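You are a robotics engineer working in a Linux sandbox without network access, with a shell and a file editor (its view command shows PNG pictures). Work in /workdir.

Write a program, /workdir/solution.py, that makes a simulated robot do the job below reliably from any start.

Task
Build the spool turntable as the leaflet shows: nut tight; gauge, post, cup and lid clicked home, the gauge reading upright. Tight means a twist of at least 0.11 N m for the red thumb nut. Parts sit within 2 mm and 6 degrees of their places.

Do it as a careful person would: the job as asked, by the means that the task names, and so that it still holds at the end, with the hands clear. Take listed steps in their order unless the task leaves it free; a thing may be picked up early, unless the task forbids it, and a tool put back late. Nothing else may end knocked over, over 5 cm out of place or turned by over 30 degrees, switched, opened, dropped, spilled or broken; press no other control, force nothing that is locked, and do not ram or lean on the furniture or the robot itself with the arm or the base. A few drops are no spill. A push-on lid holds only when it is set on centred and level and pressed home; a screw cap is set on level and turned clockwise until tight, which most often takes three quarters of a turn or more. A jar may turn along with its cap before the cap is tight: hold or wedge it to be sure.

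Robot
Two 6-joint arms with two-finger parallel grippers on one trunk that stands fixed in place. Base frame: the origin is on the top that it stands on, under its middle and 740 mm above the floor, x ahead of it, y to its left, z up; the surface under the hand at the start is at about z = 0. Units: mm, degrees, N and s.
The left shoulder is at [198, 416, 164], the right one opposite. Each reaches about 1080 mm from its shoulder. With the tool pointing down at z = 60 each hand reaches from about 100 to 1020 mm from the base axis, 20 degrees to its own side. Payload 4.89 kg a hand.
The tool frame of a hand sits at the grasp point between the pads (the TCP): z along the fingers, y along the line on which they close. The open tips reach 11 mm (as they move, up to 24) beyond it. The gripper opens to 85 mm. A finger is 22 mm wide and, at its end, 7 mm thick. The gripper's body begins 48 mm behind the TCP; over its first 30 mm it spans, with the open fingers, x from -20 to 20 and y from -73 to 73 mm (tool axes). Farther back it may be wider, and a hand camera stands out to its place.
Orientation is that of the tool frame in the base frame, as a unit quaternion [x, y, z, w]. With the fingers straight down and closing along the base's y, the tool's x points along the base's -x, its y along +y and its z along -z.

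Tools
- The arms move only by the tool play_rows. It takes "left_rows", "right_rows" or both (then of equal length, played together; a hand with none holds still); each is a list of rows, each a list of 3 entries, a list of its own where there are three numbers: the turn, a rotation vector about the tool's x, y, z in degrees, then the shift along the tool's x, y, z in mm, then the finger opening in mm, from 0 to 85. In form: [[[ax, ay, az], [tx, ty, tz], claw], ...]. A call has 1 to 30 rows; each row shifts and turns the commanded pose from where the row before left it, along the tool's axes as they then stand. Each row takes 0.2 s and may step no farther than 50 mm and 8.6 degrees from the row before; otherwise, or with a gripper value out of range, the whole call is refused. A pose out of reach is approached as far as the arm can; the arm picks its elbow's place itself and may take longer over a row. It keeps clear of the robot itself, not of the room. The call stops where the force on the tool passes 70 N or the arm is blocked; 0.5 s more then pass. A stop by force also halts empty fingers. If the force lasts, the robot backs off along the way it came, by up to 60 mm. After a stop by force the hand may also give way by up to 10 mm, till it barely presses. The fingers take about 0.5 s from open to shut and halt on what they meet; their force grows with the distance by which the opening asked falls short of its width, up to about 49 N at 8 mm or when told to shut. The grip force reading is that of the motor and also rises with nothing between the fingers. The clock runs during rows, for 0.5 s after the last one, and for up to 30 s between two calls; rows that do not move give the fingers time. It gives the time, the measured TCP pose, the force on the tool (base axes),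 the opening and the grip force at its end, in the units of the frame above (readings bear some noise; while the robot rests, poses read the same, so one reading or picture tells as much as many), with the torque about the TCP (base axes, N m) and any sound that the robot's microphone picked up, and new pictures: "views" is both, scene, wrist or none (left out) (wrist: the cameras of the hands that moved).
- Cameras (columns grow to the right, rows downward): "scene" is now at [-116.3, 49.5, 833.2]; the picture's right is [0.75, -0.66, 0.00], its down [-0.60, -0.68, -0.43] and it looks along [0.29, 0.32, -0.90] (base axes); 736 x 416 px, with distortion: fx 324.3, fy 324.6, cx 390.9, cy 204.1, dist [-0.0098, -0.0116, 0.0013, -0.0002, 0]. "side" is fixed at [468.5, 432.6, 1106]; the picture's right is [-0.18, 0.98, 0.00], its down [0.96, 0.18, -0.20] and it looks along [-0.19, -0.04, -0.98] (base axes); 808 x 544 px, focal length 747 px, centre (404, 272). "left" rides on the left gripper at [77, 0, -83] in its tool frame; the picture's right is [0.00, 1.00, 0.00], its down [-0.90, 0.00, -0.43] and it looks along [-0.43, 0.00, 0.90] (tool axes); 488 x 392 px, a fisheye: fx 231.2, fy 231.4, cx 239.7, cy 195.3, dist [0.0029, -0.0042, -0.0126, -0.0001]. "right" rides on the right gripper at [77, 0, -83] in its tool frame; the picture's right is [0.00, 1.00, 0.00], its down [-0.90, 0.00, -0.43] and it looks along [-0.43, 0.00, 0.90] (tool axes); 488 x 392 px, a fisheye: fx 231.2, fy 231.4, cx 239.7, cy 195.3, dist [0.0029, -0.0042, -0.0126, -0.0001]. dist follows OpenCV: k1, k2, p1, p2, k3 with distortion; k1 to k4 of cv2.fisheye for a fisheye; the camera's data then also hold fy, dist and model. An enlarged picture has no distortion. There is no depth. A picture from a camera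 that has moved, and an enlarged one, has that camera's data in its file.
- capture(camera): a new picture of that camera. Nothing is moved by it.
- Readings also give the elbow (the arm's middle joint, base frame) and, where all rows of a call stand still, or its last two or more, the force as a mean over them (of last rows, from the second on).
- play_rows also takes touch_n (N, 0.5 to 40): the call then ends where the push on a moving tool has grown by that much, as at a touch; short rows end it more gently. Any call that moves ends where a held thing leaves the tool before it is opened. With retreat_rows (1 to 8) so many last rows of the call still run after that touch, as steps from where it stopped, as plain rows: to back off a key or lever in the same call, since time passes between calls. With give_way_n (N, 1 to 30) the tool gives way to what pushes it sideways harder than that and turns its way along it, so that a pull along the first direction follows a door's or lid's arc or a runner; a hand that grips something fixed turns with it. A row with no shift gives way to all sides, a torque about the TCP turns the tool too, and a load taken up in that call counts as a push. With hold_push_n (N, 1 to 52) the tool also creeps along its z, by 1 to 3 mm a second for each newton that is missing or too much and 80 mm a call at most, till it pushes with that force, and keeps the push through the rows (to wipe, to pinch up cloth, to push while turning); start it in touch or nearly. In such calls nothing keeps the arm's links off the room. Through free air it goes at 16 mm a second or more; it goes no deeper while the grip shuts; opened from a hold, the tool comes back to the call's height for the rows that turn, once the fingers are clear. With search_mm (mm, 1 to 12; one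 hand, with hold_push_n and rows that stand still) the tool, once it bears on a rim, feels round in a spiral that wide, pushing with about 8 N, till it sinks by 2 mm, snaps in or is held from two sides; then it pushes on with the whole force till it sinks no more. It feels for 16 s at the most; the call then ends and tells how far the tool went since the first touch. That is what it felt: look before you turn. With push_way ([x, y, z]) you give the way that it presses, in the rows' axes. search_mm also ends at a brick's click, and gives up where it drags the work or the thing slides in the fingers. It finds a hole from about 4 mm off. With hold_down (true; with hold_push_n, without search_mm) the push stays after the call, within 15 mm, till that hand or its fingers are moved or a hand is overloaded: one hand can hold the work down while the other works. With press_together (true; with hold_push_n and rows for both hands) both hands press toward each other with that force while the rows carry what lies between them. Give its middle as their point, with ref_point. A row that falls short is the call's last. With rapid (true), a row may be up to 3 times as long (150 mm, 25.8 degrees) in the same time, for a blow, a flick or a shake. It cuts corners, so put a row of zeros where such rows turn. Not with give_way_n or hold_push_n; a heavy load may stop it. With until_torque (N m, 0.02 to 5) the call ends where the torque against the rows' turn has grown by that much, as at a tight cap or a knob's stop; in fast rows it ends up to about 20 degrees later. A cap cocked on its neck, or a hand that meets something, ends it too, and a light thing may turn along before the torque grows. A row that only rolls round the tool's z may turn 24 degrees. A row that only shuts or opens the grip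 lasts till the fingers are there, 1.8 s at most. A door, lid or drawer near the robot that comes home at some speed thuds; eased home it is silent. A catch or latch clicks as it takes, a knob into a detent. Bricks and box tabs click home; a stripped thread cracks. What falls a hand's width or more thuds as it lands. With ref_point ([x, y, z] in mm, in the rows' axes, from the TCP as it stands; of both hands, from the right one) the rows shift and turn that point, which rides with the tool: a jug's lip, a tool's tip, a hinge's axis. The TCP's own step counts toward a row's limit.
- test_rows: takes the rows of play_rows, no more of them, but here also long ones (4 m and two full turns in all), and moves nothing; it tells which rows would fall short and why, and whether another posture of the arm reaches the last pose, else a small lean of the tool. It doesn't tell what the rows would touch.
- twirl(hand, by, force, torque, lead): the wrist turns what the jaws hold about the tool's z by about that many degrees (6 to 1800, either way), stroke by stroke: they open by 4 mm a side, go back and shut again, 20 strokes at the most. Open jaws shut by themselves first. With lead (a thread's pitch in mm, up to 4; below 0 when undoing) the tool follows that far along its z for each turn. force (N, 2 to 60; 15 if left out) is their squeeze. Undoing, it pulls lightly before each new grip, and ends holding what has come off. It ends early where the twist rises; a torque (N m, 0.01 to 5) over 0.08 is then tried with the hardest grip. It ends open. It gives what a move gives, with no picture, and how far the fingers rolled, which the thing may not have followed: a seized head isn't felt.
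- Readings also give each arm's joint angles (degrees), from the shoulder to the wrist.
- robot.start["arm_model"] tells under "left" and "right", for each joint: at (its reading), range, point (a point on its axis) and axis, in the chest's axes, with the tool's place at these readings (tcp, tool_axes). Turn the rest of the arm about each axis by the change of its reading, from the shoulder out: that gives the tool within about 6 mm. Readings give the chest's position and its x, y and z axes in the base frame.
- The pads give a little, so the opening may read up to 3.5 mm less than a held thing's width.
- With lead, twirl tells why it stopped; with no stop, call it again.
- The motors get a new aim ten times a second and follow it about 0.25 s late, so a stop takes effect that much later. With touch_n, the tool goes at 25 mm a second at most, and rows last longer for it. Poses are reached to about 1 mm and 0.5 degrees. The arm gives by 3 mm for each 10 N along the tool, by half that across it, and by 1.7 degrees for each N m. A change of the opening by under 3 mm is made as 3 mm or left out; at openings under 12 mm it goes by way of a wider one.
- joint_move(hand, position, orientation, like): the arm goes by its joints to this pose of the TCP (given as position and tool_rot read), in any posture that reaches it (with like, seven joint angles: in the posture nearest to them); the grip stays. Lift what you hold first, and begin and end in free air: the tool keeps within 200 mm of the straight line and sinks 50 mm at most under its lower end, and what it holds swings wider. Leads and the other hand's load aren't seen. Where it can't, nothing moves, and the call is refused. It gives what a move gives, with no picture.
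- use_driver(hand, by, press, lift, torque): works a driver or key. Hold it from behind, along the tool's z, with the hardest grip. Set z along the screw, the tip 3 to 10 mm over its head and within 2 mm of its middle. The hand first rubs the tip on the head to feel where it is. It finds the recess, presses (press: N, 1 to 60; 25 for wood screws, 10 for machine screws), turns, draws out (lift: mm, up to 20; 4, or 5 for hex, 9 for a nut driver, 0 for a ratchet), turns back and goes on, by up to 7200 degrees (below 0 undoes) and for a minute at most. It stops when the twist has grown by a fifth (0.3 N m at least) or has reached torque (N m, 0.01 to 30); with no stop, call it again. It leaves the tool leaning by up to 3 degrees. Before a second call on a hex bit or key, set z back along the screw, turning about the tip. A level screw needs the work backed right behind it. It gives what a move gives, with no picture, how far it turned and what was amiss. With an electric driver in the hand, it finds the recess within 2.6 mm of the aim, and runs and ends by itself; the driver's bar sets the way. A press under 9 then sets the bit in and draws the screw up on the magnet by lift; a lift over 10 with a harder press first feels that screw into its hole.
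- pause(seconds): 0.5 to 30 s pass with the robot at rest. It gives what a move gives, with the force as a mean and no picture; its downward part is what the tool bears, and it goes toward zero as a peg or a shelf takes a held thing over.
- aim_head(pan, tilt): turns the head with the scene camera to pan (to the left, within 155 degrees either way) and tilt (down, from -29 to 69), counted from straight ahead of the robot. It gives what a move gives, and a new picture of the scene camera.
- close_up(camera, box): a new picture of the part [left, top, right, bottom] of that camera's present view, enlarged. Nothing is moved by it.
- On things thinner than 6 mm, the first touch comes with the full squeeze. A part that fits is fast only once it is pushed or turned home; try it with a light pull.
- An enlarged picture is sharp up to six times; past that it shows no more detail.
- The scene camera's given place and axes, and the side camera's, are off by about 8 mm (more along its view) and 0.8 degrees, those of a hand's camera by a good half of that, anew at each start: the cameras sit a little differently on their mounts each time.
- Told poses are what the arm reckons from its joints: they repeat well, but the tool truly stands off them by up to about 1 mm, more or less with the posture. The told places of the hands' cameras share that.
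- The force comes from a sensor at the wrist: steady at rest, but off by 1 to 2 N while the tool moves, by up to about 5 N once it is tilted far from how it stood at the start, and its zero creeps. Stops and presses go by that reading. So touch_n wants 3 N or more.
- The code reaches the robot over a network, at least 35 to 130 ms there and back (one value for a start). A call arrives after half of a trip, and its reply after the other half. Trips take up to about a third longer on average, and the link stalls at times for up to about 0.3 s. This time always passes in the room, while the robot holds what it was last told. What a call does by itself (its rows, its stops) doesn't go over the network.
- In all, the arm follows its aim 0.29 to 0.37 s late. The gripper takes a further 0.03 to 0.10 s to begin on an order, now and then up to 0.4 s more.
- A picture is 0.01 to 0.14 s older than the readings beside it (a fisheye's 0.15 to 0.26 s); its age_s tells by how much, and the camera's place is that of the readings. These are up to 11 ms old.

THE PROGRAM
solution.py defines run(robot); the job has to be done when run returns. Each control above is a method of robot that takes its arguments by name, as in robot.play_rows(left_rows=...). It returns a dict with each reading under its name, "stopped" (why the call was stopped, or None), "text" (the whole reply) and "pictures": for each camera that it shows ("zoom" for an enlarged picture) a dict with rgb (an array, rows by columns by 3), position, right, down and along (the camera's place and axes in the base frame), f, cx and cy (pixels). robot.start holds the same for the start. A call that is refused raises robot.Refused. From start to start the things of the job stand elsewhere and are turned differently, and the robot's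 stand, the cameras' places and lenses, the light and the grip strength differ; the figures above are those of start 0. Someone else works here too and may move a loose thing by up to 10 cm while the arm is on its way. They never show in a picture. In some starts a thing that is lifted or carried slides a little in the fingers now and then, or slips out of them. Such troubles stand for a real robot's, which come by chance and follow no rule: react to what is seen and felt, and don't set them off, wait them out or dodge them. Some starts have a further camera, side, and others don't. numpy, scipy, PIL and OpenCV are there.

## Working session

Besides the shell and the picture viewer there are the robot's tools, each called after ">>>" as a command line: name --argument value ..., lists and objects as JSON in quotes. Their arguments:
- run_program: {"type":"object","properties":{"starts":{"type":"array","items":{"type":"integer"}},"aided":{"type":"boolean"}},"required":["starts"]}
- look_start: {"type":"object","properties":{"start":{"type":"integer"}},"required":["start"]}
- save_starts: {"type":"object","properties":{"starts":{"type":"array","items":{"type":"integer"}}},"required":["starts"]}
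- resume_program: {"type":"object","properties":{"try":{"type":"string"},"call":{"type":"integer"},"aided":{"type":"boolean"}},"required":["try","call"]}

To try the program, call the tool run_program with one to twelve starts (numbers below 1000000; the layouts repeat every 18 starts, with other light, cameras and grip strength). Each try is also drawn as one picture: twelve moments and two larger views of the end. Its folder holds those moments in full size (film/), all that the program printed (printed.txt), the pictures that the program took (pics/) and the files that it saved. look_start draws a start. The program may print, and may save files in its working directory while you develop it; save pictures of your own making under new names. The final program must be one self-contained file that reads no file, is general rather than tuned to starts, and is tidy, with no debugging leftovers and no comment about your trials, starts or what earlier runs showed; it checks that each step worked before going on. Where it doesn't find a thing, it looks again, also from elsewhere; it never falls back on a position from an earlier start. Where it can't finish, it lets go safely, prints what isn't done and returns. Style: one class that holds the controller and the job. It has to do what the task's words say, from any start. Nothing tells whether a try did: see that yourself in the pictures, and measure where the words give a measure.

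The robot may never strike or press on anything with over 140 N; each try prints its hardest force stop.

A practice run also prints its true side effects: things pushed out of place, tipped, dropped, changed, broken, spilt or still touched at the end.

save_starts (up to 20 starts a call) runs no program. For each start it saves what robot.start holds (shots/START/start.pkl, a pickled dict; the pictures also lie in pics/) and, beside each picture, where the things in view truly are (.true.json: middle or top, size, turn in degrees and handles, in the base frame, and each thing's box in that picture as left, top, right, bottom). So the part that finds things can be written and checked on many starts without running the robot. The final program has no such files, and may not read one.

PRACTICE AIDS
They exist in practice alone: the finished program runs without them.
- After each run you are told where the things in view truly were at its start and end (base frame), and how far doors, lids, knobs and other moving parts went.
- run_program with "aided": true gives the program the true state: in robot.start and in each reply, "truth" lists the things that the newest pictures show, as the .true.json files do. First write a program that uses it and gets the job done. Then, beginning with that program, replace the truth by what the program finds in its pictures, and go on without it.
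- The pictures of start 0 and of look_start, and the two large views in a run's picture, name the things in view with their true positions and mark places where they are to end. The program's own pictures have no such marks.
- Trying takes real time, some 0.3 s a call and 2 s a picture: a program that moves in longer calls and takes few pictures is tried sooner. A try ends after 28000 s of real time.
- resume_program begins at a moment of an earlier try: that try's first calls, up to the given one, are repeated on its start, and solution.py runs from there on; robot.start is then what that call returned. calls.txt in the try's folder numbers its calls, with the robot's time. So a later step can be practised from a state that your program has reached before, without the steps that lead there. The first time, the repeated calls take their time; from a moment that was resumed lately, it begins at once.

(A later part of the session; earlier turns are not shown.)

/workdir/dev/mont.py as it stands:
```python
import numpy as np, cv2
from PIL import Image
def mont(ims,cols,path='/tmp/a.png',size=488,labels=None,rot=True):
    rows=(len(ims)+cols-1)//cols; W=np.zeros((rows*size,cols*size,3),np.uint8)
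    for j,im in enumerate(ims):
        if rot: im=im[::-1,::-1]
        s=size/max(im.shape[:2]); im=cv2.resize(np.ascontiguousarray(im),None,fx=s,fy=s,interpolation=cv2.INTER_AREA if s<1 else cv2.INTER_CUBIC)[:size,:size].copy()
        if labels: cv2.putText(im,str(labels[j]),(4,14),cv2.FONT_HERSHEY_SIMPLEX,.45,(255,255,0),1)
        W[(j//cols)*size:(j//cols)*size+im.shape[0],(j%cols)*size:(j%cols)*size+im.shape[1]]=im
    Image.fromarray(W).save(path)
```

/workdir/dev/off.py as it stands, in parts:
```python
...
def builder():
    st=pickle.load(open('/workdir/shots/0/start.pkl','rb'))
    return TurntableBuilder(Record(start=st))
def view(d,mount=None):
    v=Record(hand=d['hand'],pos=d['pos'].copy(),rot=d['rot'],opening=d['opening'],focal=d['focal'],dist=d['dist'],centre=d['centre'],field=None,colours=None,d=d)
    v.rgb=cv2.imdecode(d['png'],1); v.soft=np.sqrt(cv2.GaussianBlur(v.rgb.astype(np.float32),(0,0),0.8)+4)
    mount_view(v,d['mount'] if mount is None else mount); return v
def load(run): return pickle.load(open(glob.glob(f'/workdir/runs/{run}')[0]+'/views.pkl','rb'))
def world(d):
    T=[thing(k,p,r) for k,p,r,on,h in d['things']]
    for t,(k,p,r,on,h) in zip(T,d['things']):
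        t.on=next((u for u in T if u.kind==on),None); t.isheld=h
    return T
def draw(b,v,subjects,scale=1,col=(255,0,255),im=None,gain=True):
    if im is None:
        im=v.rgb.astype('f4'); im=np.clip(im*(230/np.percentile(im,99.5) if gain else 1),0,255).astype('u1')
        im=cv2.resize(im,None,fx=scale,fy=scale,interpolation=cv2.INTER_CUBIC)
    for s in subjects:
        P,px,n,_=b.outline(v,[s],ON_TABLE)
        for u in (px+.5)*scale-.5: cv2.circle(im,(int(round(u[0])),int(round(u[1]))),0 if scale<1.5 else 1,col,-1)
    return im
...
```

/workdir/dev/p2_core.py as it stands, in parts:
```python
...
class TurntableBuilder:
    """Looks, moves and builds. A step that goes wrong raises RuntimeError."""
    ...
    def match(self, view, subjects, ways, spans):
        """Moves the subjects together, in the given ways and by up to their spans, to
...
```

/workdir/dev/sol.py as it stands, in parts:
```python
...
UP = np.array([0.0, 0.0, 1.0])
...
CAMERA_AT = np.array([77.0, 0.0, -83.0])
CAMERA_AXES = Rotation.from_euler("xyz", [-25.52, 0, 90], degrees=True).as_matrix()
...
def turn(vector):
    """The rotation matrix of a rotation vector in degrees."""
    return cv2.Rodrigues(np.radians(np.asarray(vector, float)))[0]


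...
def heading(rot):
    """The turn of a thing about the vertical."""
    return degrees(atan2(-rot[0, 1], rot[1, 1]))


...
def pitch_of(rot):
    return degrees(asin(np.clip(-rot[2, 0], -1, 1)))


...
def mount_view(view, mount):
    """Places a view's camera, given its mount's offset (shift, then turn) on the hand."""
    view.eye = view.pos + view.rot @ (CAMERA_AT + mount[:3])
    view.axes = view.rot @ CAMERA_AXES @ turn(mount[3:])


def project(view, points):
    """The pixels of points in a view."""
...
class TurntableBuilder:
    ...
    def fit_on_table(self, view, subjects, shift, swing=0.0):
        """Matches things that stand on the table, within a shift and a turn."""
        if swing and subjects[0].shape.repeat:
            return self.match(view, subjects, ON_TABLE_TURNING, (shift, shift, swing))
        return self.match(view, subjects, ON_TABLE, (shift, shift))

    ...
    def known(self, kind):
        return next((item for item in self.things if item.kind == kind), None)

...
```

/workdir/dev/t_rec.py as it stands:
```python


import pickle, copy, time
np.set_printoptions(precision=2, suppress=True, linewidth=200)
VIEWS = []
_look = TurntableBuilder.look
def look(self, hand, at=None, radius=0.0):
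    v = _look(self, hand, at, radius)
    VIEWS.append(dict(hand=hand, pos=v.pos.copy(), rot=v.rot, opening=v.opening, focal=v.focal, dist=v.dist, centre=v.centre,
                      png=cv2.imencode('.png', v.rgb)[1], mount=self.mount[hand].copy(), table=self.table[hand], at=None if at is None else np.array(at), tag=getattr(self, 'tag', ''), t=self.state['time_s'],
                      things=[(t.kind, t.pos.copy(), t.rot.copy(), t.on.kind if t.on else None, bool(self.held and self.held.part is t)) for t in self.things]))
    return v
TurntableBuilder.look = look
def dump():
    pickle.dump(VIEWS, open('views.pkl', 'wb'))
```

```bash
cd /workdir; tail -8 runs/017_start3/calls.txt | cut -c1-400; ls runs/017_start3; ls dev
```

```text
98 147.2 s capture
99 147.4 s close_up
100 147.5 s test_rows
101 152.4 s play_rows
102 152.5 s capture
103 152.7 s close_up
104 152.8 s test_rows
105 158.4 s play_rows
calls.txt
film
film.png
pics
printed.txt
solution.py
views.pkl
base.py
build.sh
dims.py
geo.py
lay.py
meas.py
mont.py
off.py
p1_geometry.py
p2_core.py
p3_find.py
sol.py
t_cal.py
t_rec.py
t_survey.py
```

```bash
cd /workdir/dev && cat >> t_rec.py <<'E'
    open('log.txt', 'w').write('\n'.join(LOG))
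LOG = []
COUNT = [0]
class Spy:
    def __init__(self, robot): self.r = robot; self.start = robot.start; self.Refused = robot.Refused
    def __getattr__(self, name):
        def f(**k):
            COUNT[0] += 1
            r = getattr(self.r, name)(**k)
            h = 'left' if 'left_rows' in k or k.get('hand') == 'left' or k.get('camera') == 'left' else 'right'
            o = {a: (b if not a.endswith('rows') else f'{len(b)} rows, claw {b[-1][2]:.1f}') for a, b in k.items()}
            if name == 'test_rows': LOG.append(f"#{COUNT[0]} test {o} {r['text'][:200]}")
            elif h + '_position' in r and name not in ('capture', 'close_up'):
                LOG.append(f"#{COUNT[0]} {r['time_s']} {name} {o} -> {r[h + '_position']} F{r[h + '_ft_force']} T{r[h + '_wrist_torque']} w{r[h + '_width']} g{r[h + '_gripper_force']} q{r[h + '_joint angles']} stop={r['stopped']} "
                           + ' | '.join(l for l in r['text'].split('\n') if not l.startswith(('left_', 'right_', 'time_s', 'chest', 'head pan')))[:600]
                           + (' TRUTH ' + ' '.join(f"{t['name']}{t['centre']}y{t['yaw']}t{t['tilt']}" for t in r['truth']) if r.get('truth') else ''))
            else: LOG.append(f"#{COUNT[0]} {name}")
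            return r
        return f
_init = TurntableBuilder.__init__
TurntableBuilder.__init__ = lambda self, robot: _init(self, Spy(robot))
def note(self, *words):
    text = ' '.join([f"#{COUNT[0]} {self.state['time_s']:.0f}s"] + [str(np.round(w, 2) if isinstance(w, (float, np.ndarray)) else w) for w in words])
    LOG.append('   NOTE ' + text)
TurntableBuilder.note = note
E
cat > /tmp/s.py <<'E'
import sys; sys.path.insert(0,'/workdir/dev')
from off import *
from scipy.optimize import least_squares
D=load('017_start3'); b=builder()
for i,d in enumerate(D): print(i,d['hand'],d['tag'],d['pos'],round(heading(d['rot']),1),round(pitch_of(d['rot']),1),d['focal'][0],d['table'])
E
python3 /tmp/s.py; cat /workdir/runs/017_start3/pics/$(ls /workdir/runs/017_start3/pics | grep json | sed -n 12p)
```

```text
0 right  [380.6 130.2 284.4] -0.0 0.0 231.2 0.0
1 right  [130.3 130.4 284.7] -0.1 0.0 231.2 0.0
2 right  [320.4 289.5 285.1] 49.7 -0.1 231.2 0.0
3 right  [225.2  40.5 166.7] 70.0 -0.1 1219.7 0.0
4 right  [239.3  78.   85.8] 70.3 -30.1 1046.4 0.0
5 right  [226.1  40.6  87.3] 145.2 -0.4 985.4 0.0
6 right  [237.2   8.9 100.6] 110.5 22.1 1081.1 0.0
7 right  [196.5  23.9 100.5] 30.5 21.9 1081.1 0.0
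8 right  [225.5  40.4  87.3] -4.7 -0.1 985.4 0.0
9 left  [129.4 760.3 285. ] 30.1 0.0 231.2 0.0
10 left  [389.5 720.5 285.1] 0.2 -0.1 231.2 0.0
11 left  [380.1 449.5 284.8] -0.2 0.4 231.2 0.0
12 left  [170.8 757.  164.1] 71.7 0.0 752.5 0.0
13 left  [183.6 795.6  83.7] 71.6 -30.1 546.1 0.0
14 left  [170.7 757.2  84.7] 146.9 0.0 511.2 0.0
15 left  [183.6 725.8  97.7] 111.7 21.9 568.2 0.0
16 left  [142.5 739.6  97.9] 31.9 21.9 559.5 0.0
17 left  [170.8 757.3  84.2] -2.9 0.1 511.2 0.0
18 left  [169.9 761.4 165.1] 72.2 -0.2 751.8 -0.20068998803108906
19 left  [182.  799.3  84.4] 72.2 -30.2 552.9 -0.20068998803108906
20 left  [170.3 760.7  85.1] 147.3 -0.1 516.1 -0.20068998803108906
21 left  [182.5 729.6  99.2] 112.4 21.7 566.3 -0.20068998803108906
22 left  [141.4 743.2  98.3] 32.2 22.0 566.3 -0.20068998803108906
23 left  [168.8 760.9  83.6] -3.1 -0.2 509.3 -0.20068998803108906
24 left base [306.9  447.5  120.56] 6.4 -9.9 231.2 0.040647430200627443
25 left base [306.9  447.5  120.56] 6.4 -9.9 1248.5 0.040647430200627443
26 left base [302.4  456.4  120.76] 66.4 -10.3 231.2 0.040647430200627443
27 left base [302.4  456.4  120.76] 66.4 -10.3 1248.5 0.040647430200627443
28 left base [305.7  437.9  120.86] -53.4 -10.3 231.2 0.040647430200627443
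29 left base [305.7  437.9  120.86] -53.4 -10.3 1250.4 0.040647430200627443
30 left base [249.6  514.4   85.16] 11.5 -0.2 231.2 0.040647430200627443
31 left base [249.6  514.4   85.16] 11.5 -0.2 1136.2 0.040647430200627443
32 left base [249.2  514.5   85.06] 116.6 0.2 231.2 0.040647430200627443
33 left base [249.2  514.5   85.06] 116.6 0.2 1136.2 0.040647430200627443
{"position": [108.9, -27.1, 148.7], "right": [-0.508, 0.8613, -0.0054], "down": [0.5807, 0.3471, 0.7364], "along": [0.6362, 0.371, -0.6765], "f": 1081.1, "cx": 247.2, "cy": 315.2, "age_s": 0.193}
```

```bash
cd /workdir/dev && cat > cal.py <<'E'
from off import *
from scipy.optimize import least_squares
def observe(b,D,idx,kind,m0):
    V=[]
    for i in idx:
        v=view(D[i],m0); v.pos=v.pos+D[i]['table']*UP; mount_view(v,m0)
        b.things=world(D[i]); mk=b.known(kind)
        b.fit_on_table(v,[mk],14,30 if kind=='cage' else 90)
        sc=b.match(v,[mk],np.eye(6)[[0,1,2,5]],(10,10,12,2)); sc=b.match(v,[mk],np.eye(6)[[0,1,2,5]],(1,1,3,2))
        v.mk=mk; v.sc=sc; v.obs=((v.seen[0]-mk.pos)@mk.rot,*v.seen[1:]); V.append(v)
    return V
def solve(V,m0):
    def res(g,split=False):
        out=[]
        for v in V:
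            mount_view(v,g[:6]); L,px,n=v.obs
            P=(1+g[10]/100)*L@turn([0,0,g[9]]).T+g[6:9]
            out.append(((px-project(v,P))*n).sum(1)*np.linalg.norm(g[6:9]-v.eye)/v.focal[0])
        return out if split else np.concatenate(out)
    g=np.r_[m0,V[0].mk.pos[:2],0,heading(V[0].mk.rot),0]
    for fs in (3,.5,.15): g=least_squares(res,g,loss='cauchy',f_scale=fs,x_scale='jac').x
    return g,[round(float(np.median(abs(r))),2) for r in res(g,True)]
if __name__=='__main__':
    D=load('017_start3'); b=builder(); ims=[]
    for idx,kind in ((range(12,18),'cage'),(range(18,24),'cage'),(range(12,24),'cage'),(range(3,9),'gauge')):
        m0=np.zeros(6)
        for it in range(2):
            V=observe(b,D,idx,kind,m0); g,r=solve(V,m0); m0=g[:6]; print(g,r)
        for v in V:
            mount_view(v,m0); b.things=[v.mk]; sc=b.match(v,[v.mk],np.eye(6)[[0,1,2,5]],(2,2,3,2)); print('   ',round(sc,2),v.mk.pos,round(heading(v.mk.rot),2))
            if len(idx)==6 and idx[0]!=18: ims.append(draw(b,v,[v.mk]))
    mont(ims,4,size=488,rot=False)
E
python3 cal.py
```

```text
[  0.07   0.71  -0.79  -0.11   0.49  -0.36 169.38 761.7   -0.2   19.7    0.35] [0.08, 0.13, 0.1, 0.12, 0.15, 0.14]
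[  0.13   0.7   -0.84  -0.12   0.49  -0.36 169.38 761.7   -0.21  19.69   0.38] [0.07, 0.12, 0.1, 0.12, 0.15, 0.14]
    0.91 [169.25 761.37   0.82] 19.71
    0.94 [169.53 761.8    0.62] 19.62
    0.9 [169.6  761.45   0.59] 19.69
    0.87 [169.56 761.32   0.05] 19.75
    0.84 [169.05 761.47   0.46] 19.76
    0.9 [168.91 761.73   0.41] 19.69
[ -0.44   1.37  -0.71   0.02   0.23   0.22 169.49 761.59   0.04  19.07   0.1 ] [0.07, 0.11, 0.1, 0.1, 0.11, 0.11]
[ -0.45   1.39  -0.71   0.02   0.23   0.24 169.49 761.59   0.04  19.05   0.1 ] [0.07, 0.12, 0.1, 0.1, 0.11, 0.1]
    0.92 [169.46 761.55   0.12] 19.07
    0.93 [169.57 761.74   0.42] 19.06
    0.9 [169.6  761.46   0.24] 19.02
    0.86 [169.45 761.61   0.06] 19.05
    0.84 [169.39 761.39   0.36] 19.07
    0.9 [169.25 761.64   0.32] 19.02
[ -0.23   1.16  -0.67  -0.04   0.32   0.02 169.47 761.64  -0.04  19.29   0.17] [0.09, 0.16, 0.09, 0.14, 0.09, 0.19, 0.09, 0.1, 0.12, 0.1, 0.13, 0.1]
[ -0.22   1.19  -0.66  -0.05   0.31   0.04 169.47 761.65  -0.05  19.26   0.16] [0.08, 0.16, 0.09, 0.14, 0.09, 0.19, 0.08, 0.1, 0.13, 0.1, 0.14, 0.09]
    0.91 [169.36 761.41   0.49] 19.28
    0.94 [169.68 761.73   0.31] 19.23
    0.9 [169.54 761.61   0.27] 19.25
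    0.87 [169.55 761.57  -0.2 ] 19.27
    0.84 [169.31 761.56   0.25] 19.29
    0.9 [169.09 761.66   0.13] 19.25
    0.92 [169.44 761.61   0.22] 19.29
    0.93 [169.5  761.78   0.47] 19.25
    0.9 [169.61 761.39   0.32] 19.24
    0.86 [169.44 761.53   0.14] 19.28
    0.84 [169.3  761.38   0.43] 19.3
    0.9 [169.19 761.69   0.42] 19.24
[ -3.6   -4.34  10.23  -0.62   0.17  -0.57 236.36  39.89  -0.47 -15.87   1.8 ] [0.15, 0.03, 0.12, 0.1, 0.09, 0.07]
[ -5.52  -3.83  12.32  -0.33   0.01  -0.28 236.28  39.83  -0.33 -16.     0.11] [0.05, 0.05, 0.04, 7.95, 0.05, 0.07]
    0.66 [236.32  39.91  -0.57] -10.88
    0.62 [236.21  39.81  -0.69] -11.03
    0.67 [236.15  39.96  -0.73] -22.83
    0.26 [243.22  26.56   2.12] -8.75
    0.63 [236.63  40.05  -0.72] -10.68
    0.63 [236.6   39.78  -0.78] -14.67
```

View /tmp/a.png

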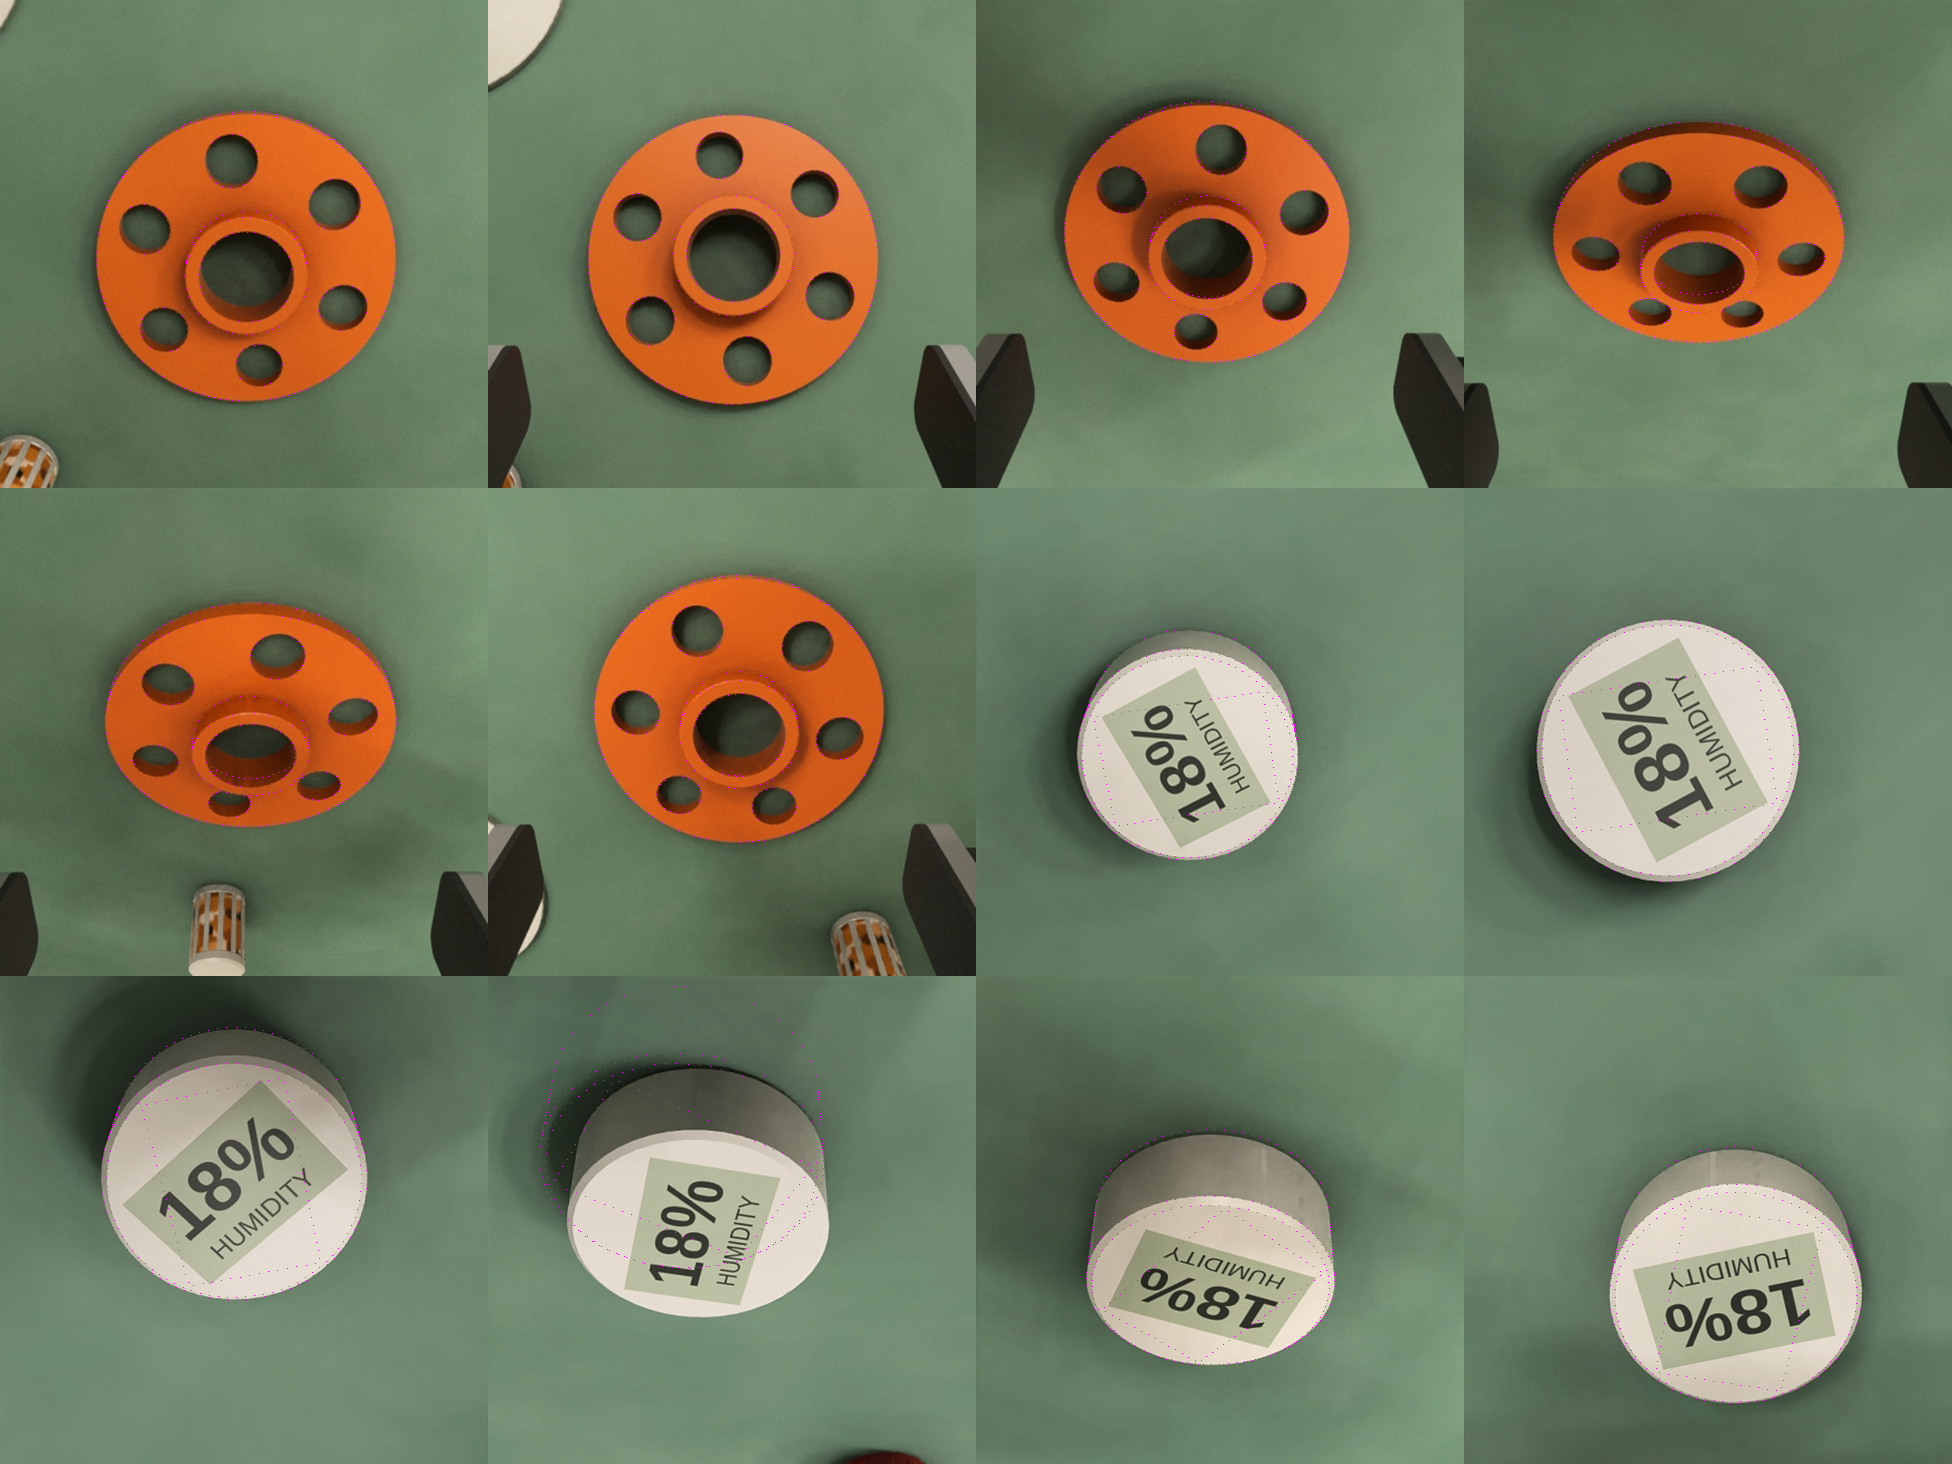

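```bash
cd /workdir/dev && cat > /tmp/s.py <<'E'
import sys,json; sys.path.insert(0,'/workdir/dev')
from off import *
D=load('017_start3'); J=sorted(glob.glob('/workdir/runs/017_start3/pics/*.json'))
J=[j for j in J if 'true' not in j]; print(len(J),len(D),[j.split('/')[-1] for j in J[:8]])
P=[json.load(open(j)) for j in J]
for d in D[:30]:
    ax=d['rot']@CAMERA_AXES
    c=[p for p in P if abs(np.array(p['along'])-ax[:,2]).max()<3e-4 and abs(p['f']-d['focal'][0])<.01 and np.linalg.norm(np.array(p['position'])-d['pos']-d['rot']@CAMERA_AT)<8]
    if c: e=np.array(c[0]['position'])-d['pos']-d['table']*UP-d['rot']@CAMERA_AT; print(d['hand'],e,e@d['rot'],c[0]['age_s'])
E
python3 /tmp/s.py; python3 - <<'E'
import pickle,numpy as np
np.set_printoptions(precision=2,suppress=True)
for tag,p,q,p1,p2,q2 in pickle.load(open('/workdir/runs/014_start1/moves.pkl','rb'))[:20]: print(tag,np.array(p1)-p,np.array(p2)-p)
E
```

```text
38 34 ['000_left.json', '000_right.json', '000_scene.json', '000_side.json', '006_right.json', '010_right.json', '013_right.json', '017_zoom.json']
right [0.73 0.42 0.13] [-0.73  0.42 -0.13] 0.171
right [ 0.83  0.42 -0.28] [-0.82  0.42  0.28] 0.183
right [ 1.    0.92 -0.3 ] [-1.35 -0.16  0.3 ] 0.177
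right [ 0.89  0.68 -0.36] [-0.95 -0.6   0.36] 0.196
right [ 0.73  0.69 -0.21] [-0.88 -0.46 -0.27] 0.166
right [ 0.37  0.79 -0.41] [-0.15 -0.86  0.41] 0.169
right [ 0.85  0.99 -0.34] [-0.46 -1.14  0.56] 0.192
right [ 0.74  0.8  -0.07] [-0.94  0.31  0.46] 0.193
right [0.75 0.73 0.02] [-0.69  0.78 -0.02] 0.196
left [ 0.29  1.98 -0.17] [-1.25  1.57  0.16] 0.212
left [ 0.1   2.18 -0.19] [-0.11  2.18  0.19] 0.205
left [ 0.33  1.94 -0.2 ] [-0.32  1.94  0.2 ] 0.208
left [ 0.23  1.96 -0.49] [-1.93  0.4   0.49] 0.184
left [-0.03  1.75 -0.23] [-1.54  0.58 -0.63] 0.19
left [ 0.21  1.86 -0.28] [-0.84 -1.67  0.28] 0.197
left [ 0.02  1.94 -0.23] [-1.58 -0.74  0.88] 0.207
left [0.07 1.88 0.03] [-0.99  1.56  0.36] 0.21
left [ 0.27  1.74 -0.12] [-0.18  1.75  0.11] 0.21
left [ 0.24  1.76 -0.16] [-1.74  0.31  0.15] 0.187
left [ 0.38  1.67 -0.25] [-1.6   0.15 -0.64] 0.21
left [-0.04  1.94 -0.49] [-1.08 -1.62  0.48] 0.211
left [ 0.2   2.11 -0.63] [-1.51 -0.98  1.28] 0.21
left [ 0.17  2.22 -0.39] [-1.08  1.79  0.85] 0.208
left [ 0.07  1.99 -0.11] [0.04 1.99 0.12] 0.213
left [ 0.16  2.01 -0.06] [-0.39  1.98 -0.01] 0.205
left [ 0.16  2.01 -0.06] [-0.39  1.98 -0.01] 0.209
left [ 0.09  1.81 -0.58] [-1.77  0.64  0.27] 0.211
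left [ 0.1   1.8  -0.58] [-1.77  0.63  0.27] 0.215
left [ 0.04  1.96 -0.02] [1.52 1.2  0.29] 0.187
left [ 0.04  1.96 -0.02] [1.52 1.2  0.29] 0.215
init [ 0.  -0.1  0.1] [ 0.  -0.2 -0.2]
far [-0.02 -0.09 -0.26] [0.18 0.21 0.24]
down20 [ 0.28  0.41 -0.16] [ 0.18  0.21 -0.06]
down5slow [ 0.28  0.21 -0.26] [ 0.28  0.31 -0.16]
down5 [0.38 0.51 0.34] [0.48 0.61 0.44]
x.7 [-0.32  0.61  0.44] [-0.22  0.61  0.44]
x.7 [0.68 0.21 0.24] [0.58 0.21 0.24]
x.7 [-0.12  0.21  0.24] [-0.12  0.21  0.24]
x8 [0.08 0.11 0.14] [0.08 0.11 0.34]
back [ 0.08 -0.09  0.04] [ 0.28 -0.09 -0.06]
far [0.   0.23 0.  ] [0.   0.23 0.  ]
down20 [-0.1   0.13 -0.2 ] [-0.2   0.03 -0.2 ]
down5slow [0.   0.13 0.  ] [0.   0.13 0.1 ]
down5 [ 0.    0.33 -0.1 ] [0.   0.33 0.  ]
x.7 [-0.7   0.33  0.  ] [-0.7   0.33  0.  ]
x.7 [-0.1  -0.27  0.  ] [-0.1  -0.27  0.1 ]
x.7 [-0.8  -0.27  0.1 ] [-0.8  -0.27  0.1 ]
x8 [-0.3   0.33  0.  ] [-0.3   0.23 -0.1 ]
back [-0.1   0.03 -0.1 ] [-0.3   0.13 -0.2 ]
far [-0.32 -0.2   0.05] [-0.32 -0.3  -0.15]
```

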